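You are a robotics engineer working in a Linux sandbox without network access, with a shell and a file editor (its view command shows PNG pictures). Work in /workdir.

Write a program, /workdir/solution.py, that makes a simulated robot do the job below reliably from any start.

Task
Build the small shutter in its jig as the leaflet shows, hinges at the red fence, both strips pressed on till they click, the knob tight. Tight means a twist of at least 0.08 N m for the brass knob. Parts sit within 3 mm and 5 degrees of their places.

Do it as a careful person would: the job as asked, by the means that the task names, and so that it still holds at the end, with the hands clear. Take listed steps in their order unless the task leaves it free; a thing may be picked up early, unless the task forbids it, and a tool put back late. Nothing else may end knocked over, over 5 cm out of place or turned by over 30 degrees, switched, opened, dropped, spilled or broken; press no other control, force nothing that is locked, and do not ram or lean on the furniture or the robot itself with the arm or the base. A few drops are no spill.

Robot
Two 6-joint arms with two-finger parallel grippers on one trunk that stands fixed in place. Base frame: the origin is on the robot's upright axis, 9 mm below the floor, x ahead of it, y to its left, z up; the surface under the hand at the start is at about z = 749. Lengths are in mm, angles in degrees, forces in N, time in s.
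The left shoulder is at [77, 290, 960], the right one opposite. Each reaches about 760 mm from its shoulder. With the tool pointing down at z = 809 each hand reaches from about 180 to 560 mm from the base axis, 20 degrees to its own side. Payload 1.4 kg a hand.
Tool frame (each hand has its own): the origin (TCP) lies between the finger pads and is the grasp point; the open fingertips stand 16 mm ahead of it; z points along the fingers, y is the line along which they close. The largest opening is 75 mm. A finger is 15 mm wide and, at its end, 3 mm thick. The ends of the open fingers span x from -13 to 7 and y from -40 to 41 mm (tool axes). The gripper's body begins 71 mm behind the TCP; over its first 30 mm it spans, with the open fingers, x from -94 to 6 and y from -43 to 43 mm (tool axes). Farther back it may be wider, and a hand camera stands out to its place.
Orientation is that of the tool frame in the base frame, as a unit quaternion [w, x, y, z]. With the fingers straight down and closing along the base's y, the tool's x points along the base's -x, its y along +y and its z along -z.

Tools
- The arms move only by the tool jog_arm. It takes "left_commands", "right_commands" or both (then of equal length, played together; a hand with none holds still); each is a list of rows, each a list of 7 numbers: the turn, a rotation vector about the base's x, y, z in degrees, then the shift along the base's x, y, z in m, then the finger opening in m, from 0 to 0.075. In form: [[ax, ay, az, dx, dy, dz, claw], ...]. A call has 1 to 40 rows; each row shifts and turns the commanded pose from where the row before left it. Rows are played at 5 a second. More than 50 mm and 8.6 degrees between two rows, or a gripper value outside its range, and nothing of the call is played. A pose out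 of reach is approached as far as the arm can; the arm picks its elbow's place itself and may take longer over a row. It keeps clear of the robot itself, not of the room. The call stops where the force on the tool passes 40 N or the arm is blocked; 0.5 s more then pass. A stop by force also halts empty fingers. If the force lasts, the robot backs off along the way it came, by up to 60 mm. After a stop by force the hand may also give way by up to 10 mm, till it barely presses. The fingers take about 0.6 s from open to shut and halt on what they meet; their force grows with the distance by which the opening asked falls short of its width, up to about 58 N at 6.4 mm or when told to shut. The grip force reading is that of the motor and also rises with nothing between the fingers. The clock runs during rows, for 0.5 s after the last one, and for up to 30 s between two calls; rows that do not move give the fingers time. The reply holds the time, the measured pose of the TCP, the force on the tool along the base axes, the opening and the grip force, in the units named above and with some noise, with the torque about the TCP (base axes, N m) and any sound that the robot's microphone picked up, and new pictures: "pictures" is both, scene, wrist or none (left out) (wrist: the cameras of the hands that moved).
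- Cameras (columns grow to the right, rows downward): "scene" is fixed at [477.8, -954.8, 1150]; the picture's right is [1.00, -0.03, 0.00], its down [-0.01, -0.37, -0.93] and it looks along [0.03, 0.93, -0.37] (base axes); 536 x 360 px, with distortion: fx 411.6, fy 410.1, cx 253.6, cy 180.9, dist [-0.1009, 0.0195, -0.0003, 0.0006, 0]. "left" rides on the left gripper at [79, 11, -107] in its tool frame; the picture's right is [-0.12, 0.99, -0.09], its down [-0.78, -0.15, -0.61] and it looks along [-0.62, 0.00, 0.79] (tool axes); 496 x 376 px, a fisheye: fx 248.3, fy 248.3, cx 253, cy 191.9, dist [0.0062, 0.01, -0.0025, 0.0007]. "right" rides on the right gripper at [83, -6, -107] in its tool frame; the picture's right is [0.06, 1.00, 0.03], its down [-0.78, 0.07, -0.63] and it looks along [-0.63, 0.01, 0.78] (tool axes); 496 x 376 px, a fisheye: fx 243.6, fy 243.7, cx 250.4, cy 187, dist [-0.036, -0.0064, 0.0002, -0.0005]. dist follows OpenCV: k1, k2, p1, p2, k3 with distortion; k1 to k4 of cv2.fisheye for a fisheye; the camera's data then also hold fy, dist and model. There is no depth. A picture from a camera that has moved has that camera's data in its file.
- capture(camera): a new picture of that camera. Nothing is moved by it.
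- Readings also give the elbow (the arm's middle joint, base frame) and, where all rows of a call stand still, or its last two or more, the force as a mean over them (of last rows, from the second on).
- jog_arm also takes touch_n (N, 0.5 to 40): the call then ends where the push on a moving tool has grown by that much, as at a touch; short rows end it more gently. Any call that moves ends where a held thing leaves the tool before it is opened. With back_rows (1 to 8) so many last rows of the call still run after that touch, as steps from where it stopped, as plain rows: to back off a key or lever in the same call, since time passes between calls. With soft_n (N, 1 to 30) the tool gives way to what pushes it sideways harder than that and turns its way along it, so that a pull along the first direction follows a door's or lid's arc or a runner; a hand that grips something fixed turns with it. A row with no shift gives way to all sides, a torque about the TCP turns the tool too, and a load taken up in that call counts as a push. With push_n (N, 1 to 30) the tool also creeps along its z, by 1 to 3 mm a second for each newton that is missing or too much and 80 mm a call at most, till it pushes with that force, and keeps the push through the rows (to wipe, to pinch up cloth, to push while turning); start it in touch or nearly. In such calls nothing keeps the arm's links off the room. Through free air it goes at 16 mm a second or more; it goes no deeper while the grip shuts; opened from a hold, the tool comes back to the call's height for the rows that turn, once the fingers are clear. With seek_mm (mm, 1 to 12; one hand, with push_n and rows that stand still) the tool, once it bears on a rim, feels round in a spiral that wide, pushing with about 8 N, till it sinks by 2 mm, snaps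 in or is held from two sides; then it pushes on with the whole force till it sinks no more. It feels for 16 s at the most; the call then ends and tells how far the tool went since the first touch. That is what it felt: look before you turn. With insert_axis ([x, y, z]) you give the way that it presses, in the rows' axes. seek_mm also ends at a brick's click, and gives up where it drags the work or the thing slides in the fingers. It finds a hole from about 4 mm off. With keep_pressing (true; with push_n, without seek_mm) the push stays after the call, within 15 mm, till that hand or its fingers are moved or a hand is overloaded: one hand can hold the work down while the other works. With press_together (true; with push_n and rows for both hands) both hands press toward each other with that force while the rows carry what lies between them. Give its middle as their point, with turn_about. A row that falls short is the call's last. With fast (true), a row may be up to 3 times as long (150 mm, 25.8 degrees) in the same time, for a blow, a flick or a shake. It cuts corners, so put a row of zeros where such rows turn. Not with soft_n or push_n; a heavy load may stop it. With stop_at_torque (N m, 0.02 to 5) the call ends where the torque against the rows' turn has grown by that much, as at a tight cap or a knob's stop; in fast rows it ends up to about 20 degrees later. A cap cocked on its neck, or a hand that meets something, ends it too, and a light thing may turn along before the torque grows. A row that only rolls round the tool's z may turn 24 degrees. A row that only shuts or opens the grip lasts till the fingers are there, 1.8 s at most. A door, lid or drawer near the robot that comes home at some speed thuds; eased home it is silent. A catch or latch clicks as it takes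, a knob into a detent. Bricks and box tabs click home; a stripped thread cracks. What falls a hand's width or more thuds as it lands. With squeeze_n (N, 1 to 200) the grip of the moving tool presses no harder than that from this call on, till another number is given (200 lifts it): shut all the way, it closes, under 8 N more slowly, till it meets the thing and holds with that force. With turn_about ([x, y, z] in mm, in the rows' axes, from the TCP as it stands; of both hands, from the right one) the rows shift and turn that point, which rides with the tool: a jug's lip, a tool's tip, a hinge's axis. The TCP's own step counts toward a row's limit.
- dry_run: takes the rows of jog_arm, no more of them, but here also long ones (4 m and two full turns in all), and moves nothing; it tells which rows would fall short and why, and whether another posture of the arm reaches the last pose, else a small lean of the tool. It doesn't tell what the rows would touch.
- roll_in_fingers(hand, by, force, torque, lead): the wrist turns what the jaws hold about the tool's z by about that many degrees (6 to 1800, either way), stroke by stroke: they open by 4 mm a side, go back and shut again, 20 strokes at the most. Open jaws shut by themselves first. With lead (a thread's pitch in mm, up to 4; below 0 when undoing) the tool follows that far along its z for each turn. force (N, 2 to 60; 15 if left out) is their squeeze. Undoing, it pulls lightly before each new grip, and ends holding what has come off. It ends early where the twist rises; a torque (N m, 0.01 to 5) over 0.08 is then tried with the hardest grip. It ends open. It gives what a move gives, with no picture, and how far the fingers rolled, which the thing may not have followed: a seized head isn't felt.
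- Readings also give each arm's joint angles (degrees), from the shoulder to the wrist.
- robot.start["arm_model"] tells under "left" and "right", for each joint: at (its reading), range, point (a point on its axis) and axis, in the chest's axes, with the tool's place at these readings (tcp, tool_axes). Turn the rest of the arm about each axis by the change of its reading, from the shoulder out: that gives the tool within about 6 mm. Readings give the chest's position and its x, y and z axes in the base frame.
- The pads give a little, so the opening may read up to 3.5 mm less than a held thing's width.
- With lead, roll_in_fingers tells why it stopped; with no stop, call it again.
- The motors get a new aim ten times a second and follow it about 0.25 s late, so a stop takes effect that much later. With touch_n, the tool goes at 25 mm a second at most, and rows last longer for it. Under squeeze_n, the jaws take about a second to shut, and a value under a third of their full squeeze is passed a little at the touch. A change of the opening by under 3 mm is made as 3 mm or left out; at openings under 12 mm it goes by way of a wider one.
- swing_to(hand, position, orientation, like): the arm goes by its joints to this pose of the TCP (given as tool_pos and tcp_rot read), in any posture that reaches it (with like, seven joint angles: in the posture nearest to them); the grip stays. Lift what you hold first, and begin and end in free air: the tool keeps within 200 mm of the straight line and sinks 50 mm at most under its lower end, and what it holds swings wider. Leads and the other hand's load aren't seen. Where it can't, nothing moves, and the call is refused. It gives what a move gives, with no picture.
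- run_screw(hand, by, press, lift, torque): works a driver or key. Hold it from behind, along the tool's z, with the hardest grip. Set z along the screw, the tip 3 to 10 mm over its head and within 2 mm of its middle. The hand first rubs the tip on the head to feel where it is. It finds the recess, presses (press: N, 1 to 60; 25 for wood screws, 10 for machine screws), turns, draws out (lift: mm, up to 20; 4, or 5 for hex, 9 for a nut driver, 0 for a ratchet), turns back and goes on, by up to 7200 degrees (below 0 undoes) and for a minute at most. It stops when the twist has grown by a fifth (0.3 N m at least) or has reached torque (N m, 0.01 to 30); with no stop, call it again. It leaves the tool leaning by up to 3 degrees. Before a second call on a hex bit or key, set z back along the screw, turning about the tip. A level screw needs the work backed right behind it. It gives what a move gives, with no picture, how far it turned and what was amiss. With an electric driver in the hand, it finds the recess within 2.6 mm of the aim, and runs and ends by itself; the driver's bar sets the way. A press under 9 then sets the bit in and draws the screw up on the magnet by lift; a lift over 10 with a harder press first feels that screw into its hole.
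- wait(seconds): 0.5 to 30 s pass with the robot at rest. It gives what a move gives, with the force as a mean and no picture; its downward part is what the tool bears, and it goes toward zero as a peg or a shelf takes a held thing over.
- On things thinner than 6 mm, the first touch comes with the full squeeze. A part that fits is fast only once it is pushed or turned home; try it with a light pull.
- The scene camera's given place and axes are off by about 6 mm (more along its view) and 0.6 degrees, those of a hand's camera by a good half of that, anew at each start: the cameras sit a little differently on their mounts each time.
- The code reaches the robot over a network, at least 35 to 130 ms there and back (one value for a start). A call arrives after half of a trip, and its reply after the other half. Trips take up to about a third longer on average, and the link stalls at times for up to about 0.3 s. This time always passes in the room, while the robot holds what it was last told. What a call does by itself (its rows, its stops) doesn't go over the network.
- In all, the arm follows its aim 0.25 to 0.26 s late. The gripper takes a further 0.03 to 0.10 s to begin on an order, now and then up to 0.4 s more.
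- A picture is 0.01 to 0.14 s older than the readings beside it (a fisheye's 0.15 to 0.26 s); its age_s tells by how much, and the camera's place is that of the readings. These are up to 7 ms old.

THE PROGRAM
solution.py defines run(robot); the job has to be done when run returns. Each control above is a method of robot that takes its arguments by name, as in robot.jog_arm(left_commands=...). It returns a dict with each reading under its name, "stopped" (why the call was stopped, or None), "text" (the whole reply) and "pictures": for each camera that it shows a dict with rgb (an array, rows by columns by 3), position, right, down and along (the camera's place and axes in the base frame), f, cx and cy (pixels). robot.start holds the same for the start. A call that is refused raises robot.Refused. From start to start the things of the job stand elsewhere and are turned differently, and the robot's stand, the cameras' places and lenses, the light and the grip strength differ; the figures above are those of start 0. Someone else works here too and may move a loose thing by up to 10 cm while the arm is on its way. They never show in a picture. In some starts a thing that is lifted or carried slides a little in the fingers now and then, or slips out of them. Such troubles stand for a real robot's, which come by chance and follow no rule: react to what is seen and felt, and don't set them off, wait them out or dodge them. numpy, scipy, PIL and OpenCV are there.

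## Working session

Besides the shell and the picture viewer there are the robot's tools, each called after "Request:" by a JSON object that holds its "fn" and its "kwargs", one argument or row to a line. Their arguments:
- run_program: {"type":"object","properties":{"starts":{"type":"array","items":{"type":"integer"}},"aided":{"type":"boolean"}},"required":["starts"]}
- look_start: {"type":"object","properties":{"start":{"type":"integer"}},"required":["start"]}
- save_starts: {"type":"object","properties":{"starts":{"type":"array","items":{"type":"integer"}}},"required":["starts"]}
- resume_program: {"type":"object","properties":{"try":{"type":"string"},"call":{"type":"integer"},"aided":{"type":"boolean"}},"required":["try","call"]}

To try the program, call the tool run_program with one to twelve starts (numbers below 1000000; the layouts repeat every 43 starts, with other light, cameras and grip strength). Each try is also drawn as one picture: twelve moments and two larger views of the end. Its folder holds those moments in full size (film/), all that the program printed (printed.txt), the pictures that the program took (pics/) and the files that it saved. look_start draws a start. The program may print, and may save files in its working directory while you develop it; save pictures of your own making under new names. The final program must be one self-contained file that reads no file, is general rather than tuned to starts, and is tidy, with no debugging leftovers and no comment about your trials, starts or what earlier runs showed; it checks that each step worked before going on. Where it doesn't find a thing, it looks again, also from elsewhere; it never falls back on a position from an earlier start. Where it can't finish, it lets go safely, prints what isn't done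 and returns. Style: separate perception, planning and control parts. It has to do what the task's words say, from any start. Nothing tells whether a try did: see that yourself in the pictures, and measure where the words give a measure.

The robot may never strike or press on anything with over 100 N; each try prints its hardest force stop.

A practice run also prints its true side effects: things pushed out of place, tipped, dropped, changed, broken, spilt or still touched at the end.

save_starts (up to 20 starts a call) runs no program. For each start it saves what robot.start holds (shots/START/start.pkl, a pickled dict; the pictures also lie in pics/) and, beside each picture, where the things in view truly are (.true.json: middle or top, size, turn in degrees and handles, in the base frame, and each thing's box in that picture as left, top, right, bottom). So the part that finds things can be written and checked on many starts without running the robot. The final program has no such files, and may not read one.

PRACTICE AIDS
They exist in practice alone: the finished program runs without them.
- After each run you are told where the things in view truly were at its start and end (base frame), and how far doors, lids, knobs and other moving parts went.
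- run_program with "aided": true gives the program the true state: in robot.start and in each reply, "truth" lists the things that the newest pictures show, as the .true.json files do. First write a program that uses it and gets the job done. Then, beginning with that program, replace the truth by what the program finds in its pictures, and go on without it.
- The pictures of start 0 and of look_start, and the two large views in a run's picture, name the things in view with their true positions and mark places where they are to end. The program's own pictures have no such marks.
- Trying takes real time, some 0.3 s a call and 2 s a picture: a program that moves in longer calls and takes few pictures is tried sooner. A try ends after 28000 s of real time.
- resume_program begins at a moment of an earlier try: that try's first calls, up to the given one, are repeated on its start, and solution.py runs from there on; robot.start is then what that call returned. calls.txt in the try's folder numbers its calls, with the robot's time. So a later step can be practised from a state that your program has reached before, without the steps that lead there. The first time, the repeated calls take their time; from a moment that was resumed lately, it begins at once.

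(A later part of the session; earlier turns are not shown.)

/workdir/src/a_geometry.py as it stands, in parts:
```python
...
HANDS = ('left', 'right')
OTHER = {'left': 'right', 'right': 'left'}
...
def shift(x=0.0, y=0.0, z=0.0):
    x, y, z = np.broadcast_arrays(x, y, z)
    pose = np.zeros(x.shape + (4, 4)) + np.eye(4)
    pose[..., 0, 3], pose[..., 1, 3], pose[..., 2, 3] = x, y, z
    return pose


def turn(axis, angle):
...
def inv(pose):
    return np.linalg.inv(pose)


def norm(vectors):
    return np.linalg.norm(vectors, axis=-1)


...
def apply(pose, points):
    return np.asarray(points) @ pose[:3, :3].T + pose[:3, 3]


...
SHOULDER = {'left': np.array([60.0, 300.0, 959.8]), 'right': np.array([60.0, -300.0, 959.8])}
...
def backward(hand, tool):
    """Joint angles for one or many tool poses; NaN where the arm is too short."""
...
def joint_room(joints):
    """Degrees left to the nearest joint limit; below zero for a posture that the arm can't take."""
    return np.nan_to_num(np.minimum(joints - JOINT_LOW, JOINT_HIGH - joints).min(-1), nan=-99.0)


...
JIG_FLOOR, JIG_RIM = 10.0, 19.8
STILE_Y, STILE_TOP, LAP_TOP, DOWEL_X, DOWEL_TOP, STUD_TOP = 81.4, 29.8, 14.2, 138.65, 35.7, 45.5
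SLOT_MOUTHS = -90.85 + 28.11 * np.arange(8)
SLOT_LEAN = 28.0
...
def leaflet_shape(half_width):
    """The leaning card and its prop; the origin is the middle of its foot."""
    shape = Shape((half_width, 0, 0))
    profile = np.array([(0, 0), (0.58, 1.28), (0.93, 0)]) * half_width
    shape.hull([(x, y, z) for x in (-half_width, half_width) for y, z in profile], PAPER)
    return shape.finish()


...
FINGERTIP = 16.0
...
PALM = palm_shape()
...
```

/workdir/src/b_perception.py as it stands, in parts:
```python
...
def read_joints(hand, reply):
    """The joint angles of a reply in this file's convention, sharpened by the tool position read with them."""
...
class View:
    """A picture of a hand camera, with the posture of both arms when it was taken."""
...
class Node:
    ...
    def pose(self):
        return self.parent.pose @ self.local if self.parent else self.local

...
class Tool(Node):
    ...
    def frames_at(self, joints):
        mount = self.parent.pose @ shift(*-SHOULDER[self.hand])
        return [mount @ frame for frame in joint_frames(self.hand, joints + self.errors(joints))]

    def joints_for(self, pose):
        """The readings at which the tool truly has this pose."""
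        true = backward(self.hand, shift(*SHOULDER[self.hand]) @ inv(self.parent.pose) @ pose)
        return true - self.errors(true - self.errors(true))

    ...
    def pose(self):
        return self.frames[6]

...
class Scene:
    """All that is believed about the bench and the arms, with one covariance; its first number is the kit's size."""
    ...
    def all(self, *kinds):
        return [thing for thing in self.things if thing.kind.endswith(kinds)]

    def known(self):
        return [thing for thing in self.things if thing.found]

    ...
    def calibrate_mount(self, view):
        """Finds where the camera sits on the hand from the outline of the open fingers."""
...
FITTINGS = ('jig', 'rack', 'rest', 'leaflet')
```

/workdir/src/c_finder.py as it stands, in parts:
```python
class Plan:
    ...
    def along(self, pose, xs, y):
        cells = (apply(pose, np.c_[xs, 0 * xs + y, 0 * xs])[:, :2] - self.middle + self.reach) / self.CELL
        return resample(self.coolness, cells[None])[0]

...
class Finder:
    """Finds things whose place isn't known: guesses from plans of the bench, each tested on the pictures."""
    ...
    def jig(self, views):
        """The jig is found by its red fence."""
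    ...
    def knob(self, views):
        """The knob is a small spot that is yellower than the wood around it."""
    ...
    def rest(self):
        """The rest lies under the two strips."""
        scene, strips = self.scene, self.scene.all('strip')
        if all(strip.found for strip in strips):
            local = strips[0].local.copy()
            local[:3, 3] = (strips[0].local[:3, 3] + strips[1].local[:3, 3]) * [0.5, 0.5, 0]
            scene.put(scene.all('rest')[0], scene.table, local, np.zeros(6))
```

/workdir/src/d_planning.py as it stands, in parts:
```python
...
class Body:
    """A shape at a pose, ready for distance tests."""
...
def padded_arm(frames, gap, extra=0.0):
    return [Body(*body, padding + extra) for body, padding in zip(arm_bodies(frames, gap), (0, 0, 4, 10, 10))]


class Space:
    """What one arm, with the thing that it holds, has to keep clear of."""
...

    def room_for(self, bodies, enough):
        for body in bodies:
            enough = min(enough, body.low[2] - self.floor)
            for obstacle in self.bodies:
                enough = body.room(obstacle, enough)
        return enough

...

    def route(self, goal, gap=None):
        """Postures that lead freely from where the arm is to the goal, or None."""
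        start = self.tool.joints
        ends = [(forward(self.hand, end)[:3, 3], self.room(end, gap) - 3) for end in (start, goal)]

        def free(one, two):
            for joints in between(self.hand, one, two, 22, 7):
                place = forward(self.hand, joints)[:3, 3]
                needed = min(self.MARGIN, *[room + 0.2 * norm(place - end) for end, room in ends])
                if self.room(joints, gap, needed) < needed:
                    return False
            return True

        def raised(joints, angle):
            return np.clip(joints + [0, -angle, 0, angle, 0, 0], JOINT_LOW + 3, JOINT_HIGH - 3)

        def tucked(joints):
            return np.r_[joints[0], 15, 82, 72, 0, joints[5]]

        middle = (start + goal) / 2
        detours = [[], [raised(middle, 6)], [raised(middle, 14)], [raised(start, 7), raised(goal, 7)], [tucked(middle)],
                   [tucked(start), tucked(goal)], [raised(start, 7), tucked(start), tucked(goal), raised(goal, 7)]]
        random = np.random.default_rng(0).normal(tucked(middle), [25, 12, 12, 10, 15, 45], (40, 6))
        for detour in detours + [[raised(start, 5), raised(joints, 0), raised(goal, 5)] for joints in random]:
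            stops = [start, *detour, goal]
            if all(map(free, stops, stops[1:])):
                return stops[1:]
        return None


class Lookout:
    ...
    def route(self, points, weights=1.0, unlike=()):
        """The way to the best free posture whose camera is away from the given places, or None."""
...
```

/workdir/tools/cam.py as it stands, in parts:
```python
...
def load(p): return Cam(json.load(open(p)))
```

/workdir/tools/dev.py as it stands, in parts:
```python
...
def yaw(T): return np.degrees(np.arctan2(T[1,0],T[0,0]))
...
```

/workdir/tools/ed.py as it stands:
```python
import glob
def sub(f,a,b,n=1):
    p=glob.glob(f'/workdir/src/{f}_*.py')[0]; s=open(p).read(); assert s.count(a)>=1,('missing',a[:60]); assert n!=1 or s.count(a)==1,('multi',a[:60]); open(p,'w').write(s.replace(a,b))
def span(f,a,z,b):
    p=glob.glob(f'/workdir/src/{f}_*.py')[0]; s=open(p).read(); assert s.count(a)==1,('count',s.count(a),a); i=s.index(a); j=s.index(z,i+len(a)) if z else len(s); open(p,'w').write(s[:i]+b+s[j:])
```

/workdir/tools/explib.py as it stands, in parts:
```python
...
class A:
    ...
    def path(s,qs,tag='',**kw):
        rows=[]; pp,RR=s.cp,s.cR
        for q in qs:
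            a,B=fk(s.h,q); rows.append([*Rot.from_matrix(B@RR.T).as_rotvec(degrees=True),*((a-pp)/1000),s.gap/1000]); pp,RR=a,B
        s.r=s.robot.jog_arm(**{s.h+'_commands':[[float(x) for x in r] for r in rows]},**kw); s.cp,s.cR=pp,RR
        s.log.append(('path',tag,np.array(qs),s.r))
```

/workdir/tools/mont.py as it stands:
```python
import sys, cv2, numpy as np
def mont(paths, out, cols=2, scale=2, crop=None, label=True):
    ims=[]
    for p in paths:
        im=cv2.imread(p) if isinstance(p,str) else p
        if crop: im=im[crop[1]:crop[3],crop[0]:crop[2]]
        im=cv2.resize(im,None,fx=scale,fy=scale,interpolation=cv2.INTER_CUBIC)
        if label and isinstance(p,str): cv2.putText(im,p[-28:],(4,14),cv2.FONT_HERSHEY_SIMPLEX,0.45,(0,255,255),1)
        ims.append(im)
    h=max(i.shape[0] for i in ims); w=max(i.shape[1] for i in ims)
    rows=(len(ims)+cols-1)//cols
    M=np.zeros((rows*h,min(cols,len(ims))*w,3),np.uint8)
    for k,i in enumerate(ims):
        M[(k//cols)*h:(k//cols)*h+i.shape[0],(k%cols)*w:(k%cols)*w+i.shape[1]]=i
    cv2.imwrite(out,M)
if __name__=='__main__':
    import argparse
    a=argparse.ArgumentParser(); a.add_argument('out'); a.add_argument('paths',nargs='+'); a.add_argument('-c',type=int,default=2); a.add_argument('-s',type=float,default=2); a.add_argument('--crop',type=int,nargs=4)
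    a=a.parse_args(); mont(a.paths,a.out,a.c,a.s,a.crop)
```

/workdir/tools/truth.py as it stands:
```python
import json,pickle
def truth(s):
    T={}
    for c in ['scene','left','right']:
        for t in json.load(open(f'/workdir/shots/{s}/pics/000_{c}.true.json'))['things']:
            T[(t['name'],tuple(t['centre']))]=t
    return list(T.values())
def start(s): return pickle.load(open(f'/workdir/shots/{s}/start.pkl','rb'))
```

Request:
{"fn": "run_program", "kwargs": {
  "starts": [1,3,5]
}}

```text
start 1: the program ran to its end; ended at 58 s after 28 calls; force stops 0; side effects: none; picture: runs/011_start1/film.png
truly, at the start (base frame, mm): hinged stile middle [484.0, -210.0, 755.0], turned 178.0 degrees; studded stile middle [485.0, -108.0, 760.0], turned -168.0 degrees; cross rail middle [560.0, 511.0, 744.0], turned 90.0 degrees; cross rail middle [615.0, 149.0, 744.0], turned 18.0 degrees; louver slat middle [340.0, 514.0, 757.0], turned -81.0 degrees; louver slat middle [334.0, 483.0, 757.0], turned -81.0 degrees; louver slat middle [338.0, 452.0, 757.0], turned -81.0 degrees; louver slat middle [343.0, 421.0, 757.0], turned -81.0 degrees; louver slat middle [348.0, 391.0, 757.0], turned -81.0 degrees; louver slat middle [352.0, 360.0, 757.0], turned -81.0 degrees; louver slat middle [357.0, 330.0, 757.0], turned -81.0 degrees; louver slat middle [365.0, 299.0, 757.0], turned -82.0 degrees; two-hole strip middle [602.0, -332.0, 753.0], turned 175.0 degrees; three-hole strip middle [597.0, -271.0, 753.0], turned -6.0 degrees; brass knob middle [610.0, 3.0, 750.0], turned 167.0 degrees; slat rack middle [345.0, 406.0, 745.0], turned -81.0 degrees
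truly, at the end (base frame, mm): hinged stile middle [484.0, -210.0, 755.0], turned 178.0 degrees; studded stile middle [485.0, -108.0, 760.0], turned -168.0 degrees; cross rail middle [560.0, 511.0, 744.0], turned 90.0 degrees; cross rail middle [615.0, 149.0, 744.0], turned 18.0 degrees; louver slat middle [340.0, 514.0, 757.0], turned -81.0 degrees; louver slat middle [334.0, 483.0, 757.0], turned -81.0 degrees; louver slat middle [338.0, 452.0, 757.0], turned -81.0 degrees; louver slat middle [343.0, 421.0, 757.0], turned -81.0 degrees; louver slat middle [348.0, 391.0, 757.0], turned -81.0 degrees; louver slat middle [352.0, 360.0, 757.0], turned -81.0 degrees; louver slat middle [357.0, 330.0, 757.0], turned -81.0 degrees; louver slat middle [365.0, 299.0, 757.0], turned -82.0 degrees; two-hole strip middle [602.0, -332.0, 753.0], turned 175.0 degrees; three-hole strip middle [597.0, -271.0, 753.0], turned -6.0 degrees; brass knob middle [610.0, 3.0, 750.0], turned 167.0 degrees; slat rack middle [345.0, 406.0, 745.0], turned -81.0 degrees
26|42 !survey 15 set()
calls 28 pics 13 cpu 13

start 3: the program ran to its end; ended at 75 s after 40 calls; force stops 0; side effects: none; picture: runs/011_start3/film.png
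truly, at the start (base frame, mm): hinged stile middle [498.0, -204.0, 748.0], turned 2.0 degrees; studded stile middle [496.0, -265.0, 753.0], turned 0.0 degrees; cross rail middle [524.0, 266.0, 738.0], turned 5.0 degrees; cross rail middle [641.0, 420.0, 738.0], turned -50.0 degrees; louver slat middle [382.0, 427.0, 750.0], turned -83.0 degrees; louver slat middle [386.0, 397.0, 750.0], turned -83.0 degrees; louver slat middle [390.0, 366.0, 750.0], turned -83.0 degrees; louver slat middle [393.0, 336.0, 750.0], turned -83.0 degrees; louver slat middle [397.0, 306.0, 750.0], turned -83.0 degrees; louver slat middle [400.0, 276.0, 750.0], turned -83.0 degrees; louver slat middle [404.0, 246.0, 750.0], turned -83.0 degrees; louver slat middle [408.0, 216.0, 750.0], turned -83.0 degrees; two-hole strip middle [589.0, -418.0, 746.0], turned 167.0 degrees; three-hole strip middle [563.0, -473.0, 746.0], turned -12.0 degrees; brass knob middle [587.0, -92.0, 743.0], turned -37.0 degrees; slat rack middle [395.0, 321.0, 738.0], turned -83.0 degrees
truly, at the end (base frame, mm): hinged stile middle [498.0, -204.0, 748.0], turned 2.0 degrees; studded stile middle [496.0, -265.0, 753.0], turned 0.0 degrees; cross rail middle [524.0, 266.0, 738.0], turned 5.0 degrees; cross rail middle [641.0, 420.0, 738.0], turned -50.0 degrees; louver slat middle [382.0, 427.0, 750.0], turned -83.0 degrees; louver slat middle [386.0, 397.0, 750.0], turned -83.0 degrees; louver slat middle [390.0, 366.0, 750.0], turned -83.0 degrees; louver slat middle [393.0, 336.0, 750.0], turned -83.0 degrees; louver slat middle [397.0, 306.0, 750.0], turned -83.0 degrees; louver slat middle [400.0, 276.0, 750.0], turned -83.0 degrees; louver slat middle [404.0, 246.0, 750.0], turned -83.0 degrees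; louver slat middle [408.0, 216.0, 750.0], turned -83.0 degrees; two-hole strip middle [589.0, -418.0, 746.0], turned 167.0 degrees; three-hole strip middle [563.0, -473.0, 746.0], turned -12.0 degrees; brass knob middle [587.0, -92.0, 743.0], turned -37.0 degrees; slat rack middle [395.0, 321.0, 738.0], turned -83.0 degrees
26|39 !survey 15 {'slat', 'rack'}
38|67 !survey 21 set()
calls 40 pics 19 cpu 18

start 5: the program ran to its end; ended at 62 s after 30 calls; force stops 0; side effects: none; picture: runs/011_start5/film.png
truly, at the start (base frame, mm): hinged stile middle [419.0, -162.0, 754.0], turned 0.0 degrees; studded stile middle [518.0, -247.0, 759.0], turned -12.0 degrees; cross rail middle [459.0, 393.0, 744.0], turned 155.0 degrees; cross rail middle [614.0, 462.0, 744.0], turned 39.0 degrees; louver slat middle [302.0, 498.0, 756.0], turned -88.0 degrees; louver slat middle [303.0, 467.0, 756.0], turned -88.0 degrees; louver slat middle [304.0, 436.0, 756.0], turned -88.0 degrees; louver slat middle [305.0, 405.0, 756.0], turned -88.0 degrees; louver slat middle [306.0, 374.0, 756.0], turned -88.0 degrees; louver slat middle [307.0, 343.0, 756.0], turned -88.0 degrees; louver slat middle [308.0, 312.0, 756.0], turned -88.0 degrees; louver slat middle [299.0, 281.0, 756.0], turned -88.0 degrees; two-hole strip middle [418.0, -392.0, 753.0], turned 179.0 degrees; three-hole strip middle [428.0, -321.0, 753.0], turned 177.0 degrees; brass knob middle [526.0, 141.0, 749.0], turned 171.0 degrees; slat rack middle [306.0, 390.0, 744.0], turned -88.0 degrees
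truly, at the end (base frame, mm): hinged stile middle [419.0, -162.0, 754.0], turned 0.0 degrees; studded stile middle [518.0, -247.0, 759.0], turned -12.0 degrees; cross rail middle [459.0, 393.0, 744.0], turned 155.0 degrees; cross rail middle [614.0, 462.0, 744.0], turned 39.0 degrees; louver slat middle [302.0, 498.0, 756.0], turned -88.0 degrees; louver slat middle [303.0, 467.0, 756.0], turned -88.0 degrees; louver slat middle [304.0, 436.0, 756.0], turned -88.0 degrees; louver slat middle [305.0, 405.0, 756.0], turned -88.0 degrees; louver slat middle [306.0, 374.0, 756.0], turned -88.0 degrees; louver slat middle [307.0, 343.0, 756.0], turned -88.0 degrees; louver slat middle [308.0, 312.0, 756.0], turned -88.0 degrees; louver slat middle [299.0, 281.0, 756.0], turned -88.0 degrees; two-hole strip middle [418.0, -392.0, 753.0], turned 179.0 degrees; three-hole strip middle [428.0, -321.0, 753.0], turned 177.0 degrees; brass knob middle [526.0, 141.0, 749.0], turned 171.0 degrees; slat rack middle [306.0, 390.0, 744.0], turned -88.0 degrees
28|47 !survey 16 set()
calls 30 pics 14 cpu 12
```

```bash
cd /workdir; cat > tools/mklayouts.py <<'EOF'
exec(open('/workdir/tools/dev.py').read())
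from truth import truth,start
out={}
for s in range(43):
    st=start(s); T=truth(s); sc=Scene(st)
    V=[View(h,st['pictures'][h],{k:read_joints(k,st) for k in HANDS},dict.fromkeys(HANDS,75.)) for h in HANDS]
    hs=[t for t in T if t['name']=='hinged stile'][0]; scale=max(hs['size'])/310; z=hs['centre'][2]-hs['size'][2]/2
    sc.scale=scale; sc.table.local=shift(z=z); sc.doubt[0,0]=1e-6; sc.doubt[3,3]=1
    for v in V: sc.calibrate_mount(v)
    try: Finder(sc).jig(V)
    except Exception as e: print('exc',e)
    p=st['pictures']['scene']; im=p['rgb'].astype(float); red=(im[...,0]>1.75*im[...,1])&(im[...,0]>50)&(im[...,2]>.72*im[...,1])
    v,u=np.nonzero(red); J=None
    if len(u)>5:
        K=np.array([[p['f'],0,p['cx']],[0,p['fy'],p['cy']],[0,0,1]]); n=cv2.undistortPoints(np.c_[u,v].astype(float)[:,None],K,np.array(p['dist']))[:,0]
        d=n[:,:1]*p['right']+n[:,1:]*p['down']+p['along']; P=p['position']+d*((z+16-p['position'][2])/d[:,2:])
        P=P[(P[:,0]>350)&(P[:,0]<720)&(abs(P[:,1])<480)]
        if len(P)>5:
            l=cv2.fitLine(P[:,:2].astype(np.float32),cv2.DIST_HUBER,0,.01,.01).ravel(); a=l[:2]*-np.sign(l[1]); t=(P[:,:2]-l[2:])@a
            c=l[2:]+a*(np.percentile(t,98)-160); J=shift(*c)@turn('z',np.degrees(np.arctan2(a[1],a[0])))@shift(y=-104)
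    f=lambda J:None if J is None else (int(J[0,3]),int(J[1,3]),int(yaw(J)))
    print(s,f(sc.jig.local) if sc.jig.found else None,f(J),[sum(t['name'].endswith(k) for t in T) for k in('stile','rail','slat','strip','knob','rack')])
    out[s]=dict(scale=scale,z=z,jig=sc.jig.local if sc.jig.found else J,truth=T)
pickle.dump(out,open('/workdir/layouts.pkl','wb'))
EOF
python3 tools/mklayouts.py
```

```text
0 (608, -39, 99) None [2, 2, 8, 2, 1, 0]
1 None (433, 150, -82) [2, 2, 8, 2, 1, 1]
2 None (454, 218, -57) [2, 2, 8, 2, 1, 1]
3 (439, -27, -90) (412, -1, -87) [2, 2, 8, 2, 1, 1]
4 (363, -168, -92) (377, -122, -96) [2, 2, 8, 2, 1, 1]
5 (386, 48, -84) (371, 45, -85) [2, 2, 8, 2, 1, 1]
6 (365, -15, -94) None [2, 2, 8, 2, 1, 1]
7 (347, -129, -96) (368, -150, -98) [2, 2, 8, 2, 1, 1]
8 None (470, 48, -76) [2, 2, 8, 2, 1, 1]
9 (355, -105, -91) (373, -121, -87) [2, 2, 8, 2, 1, 1]
10 (412, -82, -106) (407, -41, -104) [2, 2, 8, 2, 1, 1]
11 (439, 46, -84) None [2, 2, 8, 2, 1, 1]
12 (477, -53, -82) (329, -287, -116) [2, 2, 8, 2, 1, 1]
13 (487, 141, 100) (489, 191, -76) [2, 2, 8, 2, 1, 1]
14 None None [2, 2, 8, 2, 1, 1]
15 (487, -144, -96) (498, -80, -101) [2, 2, 8, 2, 1, 1]
16 (346, 60, -79) None [2, 2, 8, 2, 1, 1]
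17 (378, 0, -105) (371, -8, -101) [2, 2, 8, 2, 1, 1]
18 (368, -117, -101) (397, 25, -101) [2, 2, 8, 2, 1, 1]
19 (448, -73, -99) (411, -91, -104) [2, 2, 8, 2, 1, 1]
20 None (379, 81, -86) [2, 2, 8, 2, 1, 1]
21 None (510, 120, -75) [2, 2, 8, 2, 1, 1]
22 None (439, 69, -86) [2, 2, 8, 2, 1, 1]
23 (461, -210, -91) None [2, 2, 8, 2, 1, 1]
24 (375, -50, -99) None [2, 2, 8, 2, 1, 0]
25 (441, -49, -89) (452, -36, -90) [2, 2, 8, 2, 1, 1]
26 (353, -27, -98) (366, -1, -98) [2, 2, 8, 2, 1, 1]
27 (496, -142, -101) (488, -146, -98) [2, 2, 8, 2, 1, 1]
28 (447, 65, -88) None [2, 2, 8, 2, 1, 1]
29 (470, -41, -104) (467, -47, -103) [2, 2, 8, 2, 1, 1]
30 (449, -130, -96) (433, -148, -97) [2, 2, 8, 2, 1, 1]
31 (371, -49, -92) (368, -31, -90) [2, 2, 8, 2, 1, 1]
32 (443, 23, -83) (429, -7, -83) [2, 2, 8, 2, 1, 1]
33 (420, -190, -98) (434, -202, -98) [2, 2, 8, 2, 1, 1]
34 (326, -153, -105) (317, -149, -103) [2, 2, 8, 2, 1, 1]
35 (443, -71, -93) None [2, 2, 8, 2, 1, 1]
36 (493, -541, -8) (502, -22, -93) [2, 2, 8, 2, 1, 1]
37 (370, 30, -86) (381, 75, -79) [2, 2, 8, 2, 1, 1]
38 (404, 21, -84) (425, 21, -83) [2, 2, 8, 2, 1, 1]
39 (425, -22, -78) (440, -4, -75) [2, 2, 8, 2, 1, 1]
40 (495, -95, 90) (512, -30, -89) [2, 2, 8, 2, 1, 0]
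41 (465, -74, -94) (393, -54, -95) [2, 2, 8, 2, 1, 1]
42 (375, 74, -81) (370, 97, -74) [2, 2, 8, 2, 1, 1]
```

```bash
cd /workdir; cat > src/e_transfer.py <<'EOF'


class Seat:
    """A part's place in the jig. The part goes in against its own z and is guided over the given depth."""

    def __init__(self, name, kind, pose, depth):
        self.name, self.kind, self.nominal, self.depth, self.thing = name, kind, shift(z=JIG_FLOOR) @ pose, depth, None

    def locals(self, scale):
        """All poses in the jig's frame in which the part sits right."""
        local = self.nominal.copy()
        local[:3, 3] *= scale
        if self.kind == 'knob':
            return local @ turn('z', np.arange(0, 360, 20))
        if 'stile' in self.kind:
            return local[None]
        return local @ np.array([np.eye(4), turn('z', 180), turn('x', 180), turn('y', 180)])


def leaflet_steps():
    """The seats in the leaflet's order: stiles, rails, right-hand slats, left-hand slats, strips, knob."""
    across, slat_height = turn('z', 90), 16.2
    slat_xs = SLOT_MOUTHS[::-1] - (STILE_TOP - slat_height) * np.tan(np.radians(SLOT_LEAN))
    return [
        Seat('hinged stile', 'hinged stile', shift(0, STILE_Y, STILE_TOP / 2), JIG_RIM - JIG_FLOOR),
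        Seat('studded stile', 'studded stile', shift(0, -STILE_Y, STILE_TOP / 2), JIG_RIM - JIG_FLOOR),
        Seat('right cross rail', 'cross rail', shift(DOWEL_X, 0, LAP_TOP + 7.55) @ across, DOWEL_TOP - LAP_TOP),
        Seat('left cross rail', 'cross rail', shift(-DOWEL_X, 0, LAP_TOP + 7.55) @ across, DOWEL_TOP - LAP_TOP),
        *[Seat('slat %d from the right' % (k + 1), 'slat', shift(x, 0, slat_height) @ turn('y', SLOT_LEAN) @ across, 30)
          for k, x in enumerate(slat_xs)],
        Seat('two-hole strip', 'two-hole strip', shift(0, STILE_Y, STILE_TOP + 3.5), DOWEL_TOP - STILE_TOP),
        Seat('three-hole strip', 'three-hole strip', shift(0, -STILE_Y, STILE_TOP + 3.5), STUD_TOP - STILE_TOP),
        Seat('knob', 'knob', shift(0, -STILE_Y, STILE_TOP + 20), STUD_TOP - STILE_TOP - 7),
    ]


class Grasps:
    """The ways to hold a thing: tool poses in its frame, the direction of each back from the thing, and their cost."""
    TILTS = (-30, -20, -10, 0, 10, 20, 30, 38)

    def __init__(self, thing):
        half = thing.half
        if thing.kind == 'knob':
            grid = [0], np.arange(0, 360, 20), self.TILTS, [0]
        else:
            grid = (0, 90, 180, 270), (0, 180), self.TILTS, np.array([0, .15, -.15, .3, -.3, .5, -.5, .7, -.7, .85, -.85])
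        face, heading, self.tilt, self.along = (values.ravel() for values in np.meshgrid(*grid))
        on_side = face % 180 > 0
        self.width, height = 2 * np.where(on_side, half[2], half[1]), 2 * np.where(on_side, half[1], half[2])
        self.depth = np.interp(height, (5, 7, 15, 28, 30), (4.3, 6.5, 11.5, 15, 16.5))
        tip = height / 2 - self.depth + 5.7 * np.abs(np.sin(np.radians(self.tilt)))
        self.pose = (turn('x', face) @ shift(self.along * half[0], 0, tip) @ turn('z', heading)
                     @ turn('y', 180 - self.tilt) @ shift(z=-FINGERTIP))
        self.way = turn('x', face)[:, :3, 2]
        self.cost = (self.tilt / 25) ** 2 + (self.along / (0.25 if 'stile' in thing.kind else 0.6)) ** 2


class Hold:
    """One hand's grasp of a thing at one pose, with the opening at which the fingers come and go."""

    def __init__(self, hand, pose, grasps, number, rise):
        self.hand, self.pose, self.rise, self.opening = hand, pose, rise, None
        self.grasp, self.way = grasps.pose[number], grasps.way[number]
        self.width, self.depth = grasps.width[number], grasps.depth[number]

    def tool(self, pose, back=0.0):
        """The tool's pose, this far back from the grasp, if the thing has the given pose."""
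        return pose @ shift(*self.way * back) @ self.grasp


def posture_cost(tool, poses):
    room = joint_room(tool.roughly_for(poses))
    return np.where(room > 2.5, 6 / room.clip(2.5, 25), np.inf)


class Station:
    """What it costs one hand to hold a thing at some poses by each grasp. Room is tested only when asked for."""

    def __init__(self, scene, hand, thing, grasps, poses, rise, wanted=True):
        self.hand, self.thing, self.grasps, self.poses, self.rise, self.holds = hand, thing, grasps, poses, rise, {}
        self.space = Space(scene, hand, [thing], alone=True)
        ways = np.einsum('pij,nj->pni', poses[:, :3, :3], grasps.way)
        which, number = np.nonzero((ways[..., 2] > 0.65) & wanted)
        low = poses[which] @ grasps.pose[number]
        self.cost = np.full(ways.shape[:2], np.inf)
        self.cost[which, number] = np.maximum(posture_cost(self.space.tool, low),
                                              posture_cost(self.space.tool, shift(*ways[which, number].T * rise) @ low))

    def tested(self, which, number):
        """The hold if its room was tested before; else it is tested now, which may raise its cost."""
        if (which, number) in self.holds:
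            return self.holds[which, number]
        hold = self.holds[which, number] = Hold(self.hand, self.poses[which], self.grasps, number, self.rise)
        tool, costs = self.space.tool, {}
        joints = tool.roughly_for(hold.tool(hold.pose))
        for play in (11, 7, 4):
            room = self.space.room(joints, hold.width + 2 * play, 5, floor=False)
            costs[play] = 2 / play + 2 / room if room > 1 else np.inf
            if room >= 5:
                break
        play = min(costs, key=costs.get)
        hold.opening = hold.width + 2 * play
        palm = Body(PALM, hold.tool(hold.pose))
        clear = palm.room(Body(*self.thing.body(hold.pose)), 6) >= 6 and palm.low[2] > self.space.floor + 12
        self.cost[which, number] += costs[play] - 0.58 if clear else np.inf
        return None


def cheapest(costs):
    """The index of the least of the costs, or None if all are endless."""
    index = np.unravel_index(np.argmin(costs), np.shape(costs))
    return index if np.isfinite(np.asarray(costs)[index]) else None


class Transfer:
    """Plans the next move that takes a thing toward its seat.

    A move has a hold to take the thing with and one to put it with. If it doesn't end in the seat, it ends on a
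    stopover, from where another grasp goes on. A move may pass the thing from hand to hand on its way.
    """
    RISE, DETOUR_COST = 32.0, 4.0

    def __init__(self, scene, thing, seat):
        self.scene, self.thing, self.grasps = scene, thing, Grasps(thing)
        self.takes = self.stations(thing.pose[None], self.RISE)
        upright = (self.grasps.tilt == 0) | (thing.kind != 'knob')
        self.puts = self.stations(scene.jig.pose @ seat.locals(scene.scale), seat.depth + 14,
                                  [upright & (np.abs(self.grasps.along) <= 0.5)] * 2)
        for station in self.takes:
            station.cost += self.grasps.cost
        for station in self.puts:
            station.cost += self.grasps.cost + (self.grasps.along / 0.4) ** 2

    def stations(self, poses, rise, wanted=(True, True)):
        return [Station(self.scene, hand, self.thing, self.grasps, poses, rise, some) for hand, some in zip(HANDS, wanted)]

    def best(self):
        moves = [self.direct()]
        if not moves[0] or moves[0].cost > self.DETOUR_COST + 3:
            moves.append(self.hand_to_hand() if self.thing.kind == 'slat' else self.by_stopover())
        return min(filter(None, moves), key=lambda move: move.cost, default=None)

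    def direct(self):
        while True:
            costs = np.array([take.cost + put.cost for take, put in zip(self.takes, self.puts)])
            if not cheapest(costs):
                return None
            side, which, number = cheapest(costs)
            take, put = self.takes[side].tested(0, number), self.puts[side].tested(which, number)
            if take and put:
                return SimpleNamespace(cost=costs.min(), take=take, put=put, passing=None, seated=True)

    def stopovers(self):
        """Poses in which the thing would lie free on the bench among the kit, or across the empty jig."""
        scene, thing = self.scene, self.thing
        others = [other for other in scene.known() if other is not thing]
        back, cell = inv(scene.jig.pose), 4.0

        def cells(points):
            return np.int32(points[..., :2] / cell + 250).clip(0, 499)

        outlines = {other: cells(apply(back @ other.body()[1], other.shape.points)) for other in scene.known()}
        free = np.zeros((500, 500), np.uint8)
        cv2.fillConvexPoly(free, cv2.convexHull(np.vstack(list(outlines.values()))), 1)
        bare_jig = thing.half[0] > 130 and all(other.parent is not scene.jig or other.kind in FITTINGS for other in others)
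        x, y, heading = (values.ravel() for values in np.meshgrid(
            np.arange(-500, 501, 20), np.arange(-160, 300, 20), [0] if thing.kind == 'knob' else np.arange(0, 360, 15)))
        face = 90 * round(np.degrees(np.arctan2(thing.pose[2, 1], thing.pose[2, 2])) / 90)
        flat = turn('x', 0 if thing.kind.endswith(('stile', 'knob')) else face)
        spots = shift(x, y, np.abs(flat[2, :3]) @ thing.half) @ turn('z', heading)
        spine = (spots @ shift(np.linspace(-1, 1, 13) * (thing.half[0] - 10))[:, None])[..., :3, 3]
        for other in others:
            cv2.fillConvexPoly(free, cv2.convexHull(outlines[other]), 0)
        room = cv2.distanceTransform(free, cv2.DIST_L2, 5).T[tuple(cells(spine).T)].min(1) * cell
        poses = spots[room > 30] @ flat
        if bare_jig:
            across = (np.abs(x) <= 80) & (y == 0) & (np.abs(heading % 180 - 90) <= 30)
            on_rim = shift(z=JIG_RIM * scene.scale) @ spots[across] @ flat
            space = Space(scene, HANDS[0], [thing, scene.jig], alone=True)
            clear = [space.room_for([Body(*thing.body(scene.jig.pose @ pose))], 12) >= 12 for pose in on_rim]
            poses = np.vstack([poses, on_rim[clear]])
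        return scene.jig.pose @ poses[np.random.default_rng(0).permutation(len(poses))[:1500]]

    def by_stopover(self):
        poses = self.stopovers()
        if not len(poses):
            return None
        downs = self.stations(poses, self.RISE, [np.isfinite(take.cost[0]) for take in self.takes])
        ups = self.stations(poses, self.RISE + 12, [np.isfinite(put.cost.min(0)) for put in self.puts])
        while True:
            first = np.hstack([take.cost + down.cost for take, down in zip(self.takes, downs)])
            second = np.hstack([up.cost + put.cost.min(0) for up, put in zip(ups, self.puts)])
            to_go = norm(poses[:, :3, 3] - self.scene.jig.pose[:3, 3])
            costs = first.min(1) + np.minimum(second.min(1), 30 + to_go / 20)
            if not cheapest(costs):
                return None
            which = costs.argmin()
            side, number = divmod(first[which].argmin(), len(self.grasps.cost))
            holds = [self.takes[side].tested(0, number), downs[side].tested(which, number)]
            if cheapest(second[which]):
                side, number = divmod(second[which].argmin(), len(self.grasps.cost))
                holds += [ups[side].tested(which, number),
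                          self.puts[side].tested(self.puts[side].cost[:, number].argmin(), number)]
            if all(holds):
                return SimpleNamespace(cost=costs.min() + self.DETOUR_COST, take=holds[0], put=holds[1], passing=None,
                                       seated=False)

    def meeting(self, giver, first, second):
        """Holds for both hands at a pose in the air where each can have its grasp, or None."""
        scene, grasps, random = self.scene, self.grasps, np.random.default_rng(0)
        places = random.uniform((260, -130, 110), (470, 130, 260), (20000, 3)) + scene.table.pose[:3, 3]
        poses = shift(*places.T)
        poses[:, :3, :3] = Rotation.from_quat(random.normal(size=(len(poses), 4))).as_matrix()
        sides = (giver, first), (OTHER[giver], second)
        costs = sum(posture_cost(scene.tools[hand], poses @ shift(*grasps.way[number] * back) @ grasps.pose[number])
                    for hand, number in sides for back in (0, 45)) + places[:, 2] / 300
        spaces = {hand: Space(scene, hand, [self.thing], alone=True) for hand in HANDS}
        for which in np.argsort(costs)[:min(40, np.isfinite(costs).sum())]:
            holds, arms = [Hold(hand, poses[which], grasps, number, 45) for hand, number in sides], []
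            for hold in holds:
                tool, hold.opening = scene.tools[hold.hand], hold.width + 22
                arms.append(padded_arm(tool.frames_at(tool.roughly_for(hold.tool(hold.pose))), hold.opening))
            if (all(spaces[hold.hand].room_for(arm, 30) >= 30 for hold, arm in zip(holds, arms))
                    and all(one.room(two, 32) >= 32 for one, two in itertools.product(*arms))):
                return holds
        return None

    def hand_to_hand(self):
        grasps = self.grasps
        apart = np.abs(grasps.along[:, None] - grasps.along) * self.thing.half[0]
        fitting = np.where((apart > 48) & (grasps.way @ grasps.way.T < 0.5), self.DETOUR_COST, np.inf)
        pairs = np.array([fitting, fitting])
        for _ in range(400):
            costs = pairs + [take.cost.T + put.cost.min(0) for take, put in zip(self.takes, self.puts[::-1])]
            if not cheapest(costs):
                break
            side, first, second = cheapest(costs)
            puts = self.puts[1 - side]
            take, put = self.takes[side].tested(0, first), puts.tested(puts.cost[:, second].argmin(), second)
            if take and put:
                passing = self.meeting(HANDS[side], first, second)
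                if passing:
                    return SimpleNamespace(cost=costs.min(), take=take, put=put, passing=passing, seated=True)
                pairs[side, first, second] = np.inf
        return None
EOF
python3 - <<'EOF'
import sys; sys.path.insert(0,'tools')
from ed import *
sub('b',"""    def joints_for(self, pose):
        \"\"\"The readings at which the tool truly has this pose.\"\"\"
        true = backward(self.hand, shift(*SHOULDER[self.hand]) @ inv(self.parent.pose) @ pose)
        return""","""    def roughly_for(self, poses):
        return backward(self.hand, shift(*SHOULDER[self.hand]) @ inv(self.parent.pose) @ poses) - self.local[:6]

    def joints_for(self, pose):
        \"\"\"The readings at which the tool truly has this pose.\"\"\"
        true = self.roughly_for(pose) + self.local[:6]
        return""")
sub('e',"joints = tool.roughly_for(hold.tool(hold.pose))","joints = tool.joints_for(hold.tool(hold.pose))")
sub('e',"tool.frames_at(tool.roughly_for(","tool.frames_at(tool.joints_for(")
span('d',"    def room_for(","    def route(","""    def room_for(self, bodies, enough, floor=True):
        if floor:
            enough = min(enough, *[body.low[2] - self.floor for body in bodies])
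        for body, obstacle in itertools.product(bodies, self.bodies):
            enough = body.room(obstacle, enough)
        return enough

    def room(self, joints, gap=None, enough=MARGIN, floor=True):
        frames = self.tool.frames_at(joints)
        held = [Body(*thing.body(frames[6] @ thing.local)) for thing in self.held]
        return self.room_for(padded_arm(frames, self.tool.gap if gap is None else gap) + held, enough, floor)

""")
EOF
cat > tools/lay.py <<'EOF'
from truth import start as _start
_L=pickle.load(open('/workdir/layouts.pkl','rb'))
_FIX={0:(437,10,-83),2:(494,187,-58),22:(467,49,-88),13:(489,170,-76),36:(502,-40,-93),40:(505,-50,-89),14:(440,120,-75),15:(486,-126,-98),29:(481,-52,-103)}
def layout(s):
    d=_L[s]; sc=Scene(_start(s)); sc.scale=d['scale']; sc.table.local=shift(z=d['z'])
    J=shift(*_FIX[s][:2])@turn('z',_FIX[s][2]) if s in _FIX else d['jig']; J=shift(*J[:2,3])@turn('z',yaw(J)); sc.put(sc.jig,sc.table,J,np.zeros(6))
    for t in d['truth']:
        k={'louver slat':'slat','brass knob':'knob','slat rack':'rack'}.get(t['name'],t['name']); P=shift(*t['centre'][:2])@turn('z',t['yaw'])
        if 'leaflet' in k:
            L=sc.all('leaflet')[0]; w=t['size'][0]/2; L.shape=leaflet_shape(w/sc.scale); sc.put(L,sc.table,P@shift(y=-.458*w),np.zeros(6)); continue
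        c=[x for x in sc.things if x.kind==k and not x.found]
        if not c: continue
        if k in('slat','cross rail','rack'): P=P@turn('z',90)
        sc.put(c[0],sc.table,P@shift(z=c[0].half[2]+{'slat':5.7}.get(k,13*('strip' in k))),np.zeros(6))
    Finder(sc).rest(); return sc
def draw(sc,extra=(),k=.4,text=''):
    im=np.full((int(750*k),int(1500*k),3),255,np.uint8); f=lambda P:np.int32(np.c_[750-P[:,1],900-P[:,0]]*k)
    for b,c in [(t.body(),(0,120,0) if t.kind not in FITTINGS else (0,90,160)) for t in sc.known()]+[(b,(255,0,0)) for b in extra]:
        cv2.polylines(im,[cv2.convexHull(f(apply(b[1],b[0].points)))],True,c,1,cv2.LINE_AA)
    for h in HANDS:
        for r in (485,635): cv2.circle(im,f(SHOULDER[h][None])[0],int(r*k),(200,200,200),1,cv2.LINE_AA)
    cv2.putText(im,text,(4,16),0,.55,(0,0,255),2); return im
EOF
cat > /tmp/t2.py <<'EOF'
exec(open('/workdir/tools/dev.py').read()); exec(open('/workdir/tools/lay.py').read())
def desc(h):
    z=h.grasp[:3,2]; x=h.grasp[:3,0]; tip=apply(h.grasp,[0,0,16])
    return '%s%+d/%+d'%(h.hand[0],round(np.degrees(np.arcsin(-x@h.way))),round(tip[0]*np.sign(x[0])))
for s in map(int,sys.argv[1:]):
    sc=layout(s); t0=time.time(); o=[]
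    for seat in leaflet_steps():
        txt=''
        for it in range(4):
            c=[t for t in sc.all(seat.kind) if t.parent is not sc.jig]
            if seat.kind=='slat': c=sorted(c,key=lambda t:t.pose[1,3])[:1]
            ms=[(Transfer(sc,t,seat).best(),t) for t in c]; ms=[m for m in ms if m[0]]
            if not ms:
                t=c[0]; d=t.pose[:3,3]-SHOULDER['left' if t.pose[1,3]>0 else 'right']; txt+='NONE(r%d a%d)'%(norm(d[:2]),(yaw(t.pose)-np.degrees(np.arctan2(d[1],d[0]))+90)%180-90); break
            m,t=min(ms,key=lambda x:x[0].cost); txt+=(desc(m.take) if m.cost>3 and not m.passing else m.take.hand[0])+('~' if m.passing else '')+('' if m.seated else '>')
            if m.seated: break
            sc.put(t,sc.table,inv(sc.table.pose)@m.put.pose,np.zeros(6))
        sc.put(t,sc.jig,seat.locals(sc.scale)[0],np.zeros(6)); o.append(txt)
    print(s,' '.join(o[:2]),'|',' '.join(o[2:4]),'|',' '.join(o[4:12]),'|',' '.join(o[12:14]),'|',o[14],'%.0fs'%(time.time()-t0),'' if sc.all('leaflet')[0].found else 'noleaf',flush=True)
EOF
(python3 /tmp/t2.py $(seq 0 21) > /tmp/a.txt 2>&1 & python3 /tmp/t2.py $(seq 22 42) > /tmp/b.txt 2>&1; wait); cat /tmp/a.txt /tmp/b.txt
```

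```text
0 r-10/-23 r+20/+0>r | l+30/+14 l | l~ l~ l~ l~ l~ l~ l~ l~ | r+20/+45 r | r+30/+0>r 30s noleaf
1 r+20/+0>l r | l l+30/+15>l | NONE(r305 a8) l~ l+20/-23 l l l l l | r+10/+24>l+30/+24 r | NONE(r625 a15) 6s noleaf
2 r+30/+24>l r+38/+24>r+38/+24>r+38/+24>r+38/+24> | l+20/+30 l | NONE(r243 a19) l~ l~ l~ l~ l~ l~ l | r+30/+135>NONE(r648 a20) r+30/+80>NONE(r650 a36) | NONE(r663 a-5) 2s noleaf
3 r+0/-23>r r+30/+23>r | l+38/+15 l | l~ l~ l~ l~ l~ l+30/-22 l+20/+0 l | r r | r+20/+0>r 69s noleaf
4 r r+0/+0>r | l+0/+0>r NONE(r689 a-56) | r r l~ l~ l~ l~ l~ l~ | r r | r 26s noleaf
5 l+30/+24 r+20/+24>r | l l-30/-30>l | l~ l~ l~ l~ l~ l l l | r r | l 19s noleaf
6 r+0/-23>r r+20/+0>r | l NONE(r568 a81) | l~ l~ l~ l~ l~ l+20/-37 l l | r r | r+20/+0>r 21s noleaf
7 r r | l+20/+29>r l+38/+49>l | r r r l~ l~ l~ l~ l~ | r r | r 7s noleaf
8 r+10/+0>l r+10/+0>r+10/+0>r+10/+23>r+10/+23> | l+38/+0 l | r+30/+22 r+30/+11 l~ l~ l~ l~ l~ l~ | NONE(r556 a24) r | NONE(r570 a19) 23s noleaf
9 r r | l+20/+15>r l | r r r l~ l~ l~ l~ l~ | r r | r 14s noleaf
10 r+0/+47>r r+0/+0>r | l+38/+0 NONE(r614 a71) | l~ l~ l~ l+38/-11 l+30/+0 l+30/+0 l l | r r | r-30/+0>r 11s noleaf
11 r+20/-46>l r+10/+0>l+38/+77>l+20/+23 | l l+38/+29>l | l~ l~ l~ l+30/-11 l+20/+11 l l l | r+30/+46 r+20/+46 | NONE(r696 a11) 15s noleaf
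12 r+10/+0>l+38/+24 r+30/-79>r+10/+24>r+10/+24>r+10/+24> | l+0/-30>r+38/+0 NONE(r547 a-78) | l~ l~ l~ l~ l~ l~ l~ l+30/+0 | r+30/+79>r+10/+47>r+10/+47>r+10/+47> r+30/+24 | NONE(r655 a-54) 62s noleaf
13 l+38/+23 r+30/+0>l+38/+23 | l l-20/-49>l | l~ l~ l+30/-22 l+20/+0 l l l l | r+30/+78>l+30/+78 r+38/+23 | NONE(r656 a1) 4s noleaf
14 r+20/+0>l r+20/+0>l+38/+23>l+30/+23 | l l+20/+28 | NONE(r340 a32) NONE(r326 a27) l~ l~ l+20/-22 l l l | r+20/+23>l+38/+45 r | NONE(r670 a-53) 6s noleaf
15 r r+0/+0>r-20/-23 | NONE(r587 a-77) NONE(r693 a-78) | l~ r+38/+0 l~ l~ l~ l~ l~ l+38/+0 | r r | r+20/+0>r 25s noleaf
16 r r | l l | l~ l~ l~ l-10/-11 l-10/-21 l~ l l | r r | l 6s noleaf
17 l+30/+23 l+38/+0 | l NONE(r727 a-53) | l~ l~ l l l l l l | r r | r 7s noleaf
18 r r | r+20/+49>r l+30/+0 | r r l~ l~ l~ l~ l~ l+20/+11 | r r | r 23s noleaf
19 r-10/+0>r r+0/+0>l+38/+78>r | l+0/+0>r NONE(r588 a76) | l~ l~ l~ l~ l+38/+0 l+30/+11 l+30/+0 l | r r | NONE(r511 a-61) 35s noleaf
20 r+0/+0>l l+38/+23>l | l l-30/-48>l | l~ l~ l~ l l l l l | r r | r 13s noleaf
21 r+30/+23>l+0/+0>l+20/+23 r+10/+23>l | l+30/+0 l-20/-81>l | l~ l~ l~ l~ l~ l l l | r+10/+23>l+38/+23 r | NONE(r645 a50) 4s noleaf
22 r+10/+0>l r+10/+0>l+38/+75>l | l l+38/+66>l | l~ l~ l+30/+21 l+30/+0 l+20/+11 l l l | r+38/+23 r | NONE(r634 a-16) 16s noleaf
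23 r r+10/-46 | l+10/+0>r NONE(r593 a-78) | r r r r+20/+22 r+30/+0 r+30/+22 l~ l~ | r r | r 14s noleaf
24 r+0/+0>r r+0/+0>r | l+30/+0 NONE(r581 a69) | r l~ l~ l~ l~ l+20/-11 l l | r r | r 17s noleaf
25 r-10/-23 r+10/+0>r+38/+23>r | l+38/+83>r NONE(r652 a68) | l~ l~ l~ l~ l~ l+30/+11 l+30/-11 l | r r | r+20/+0>r 46s noleaf
26 r r-10/+0>r | l l | l~ l~ l~ l~ l+20/-11 l l l | r r | r 18s noleaf
27 r r | l+30/+49>NONE(r558 a-70) NONE(r681 a49) | r+20/+22 r+30/+11 l~ l~ l~ l~ l~ l~ | r r | r+38/+0>r 34s noleaf
28 r+10/+0>l r+10/+23>l+38/+46 | l NONE(r726 a35) | l~ l~ l+30/-11 l+20/+11 l l l l | r+30/+46 r | NONE(r651 a44) 14s noleaf
29 r+0/+0>r r+10/+0>r | NONE(r590 a80) NONE(r699 a76) | l~ l~ l~ l+38/+11 l+30/+22 l+30/+0 l+30/+0 l | r r | NONE(r616 a-54) 9s noleaf
30 r r+0/-79 | l+20/+0>NONE(r524 a-48) NONE(r632 a55) | r r r r+30/+0 l~ l~ l~ l~ | r r | NONE(r519 a59) 7s noleaf
31 r+0/+0>r r | l+30/+14 l | l~ r-10/-21 l~ l~ l~ l~ l~ l+10/+11 | r r | r 30s noleaf
32 r+30/+0 r | l+30/+0 l | l~ l~ l~ l~ l~ l~ l+20/-11 l | r+30/+22 r | r+38/+0>r 37s noleaf
33 r r+0/-24 | r+30/+85>r l+38/+30 | r r r r l~ l~ l~ l~ | r r | r 6s noleaf
34 r r | l+10/+15>r r+38/+82>r | l~ l~ l~ l~ l~ l~ l~ l~ | r r | r 11s noleaf
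35 r+10/+0>r r+10/+0>r | NONE(r637 a-69) NONE(r646 a-70) | l~ l~ l~ l~ l~ l+38/+0 l+30/+0 l+30/+0 | r+30/+23 r | r+38/+0>r 18s noleaf
36 r+38/+23 r | l+38/+68>r l+38/+14 | l~ l~ l~ l~ l~ l+38/+0 l+30/+11 l+30/+0 | r+38/+23 r | r+30/+0>r 29s noleaf
37 r r+10/+0>r | l l | l~ l~ l~ l~ l~ l~ l+10/-22 l | r r | r-10/+0>r 15s noleaf
38 r r+38/+46>l-10/-46 | l l+30/+14 | l~ l~ l~ l~ l~ l l l | r r | r+20/+0>r 17s noleaf
39 r+20/-24 r+38/+47>l | l+20/+30>l+20/+30>l+20/+30>l+20/+30> NONE(r678 a48) | r+30/+0 r+30/+23 l~ l~ l~ l~ l~ l~ | r r | r+30/+0>r 14s noleaf
40 r+30/+0>r+20/+0>r+20/+0>r+20/+0> r+10/+23>r+10/+0>NONE(r489 a12) | NONE(r561 a81) NONE(r632 a-83) | l~ l~ l~ l~ l~ l~ l+38/+0 l+30/+0 | NONE(r489 a18) r | NONE(r672 a-39) 18s noleaf
41 r-10/-23 r-10/+0>r+30/+0 | l+30/+29>r+30/+14 NONE(r581 a-84) | l~ l~ l~ l~ l~ l~ l+30/+11 l+30/+0 | r r | r+30/+0>l 31s noleaf
42 l r+20/+0>r | l l | l~ l~ l~ l~ l~ l+10/-36 l l | r r | l+30/+0>r 7s noleaf
```

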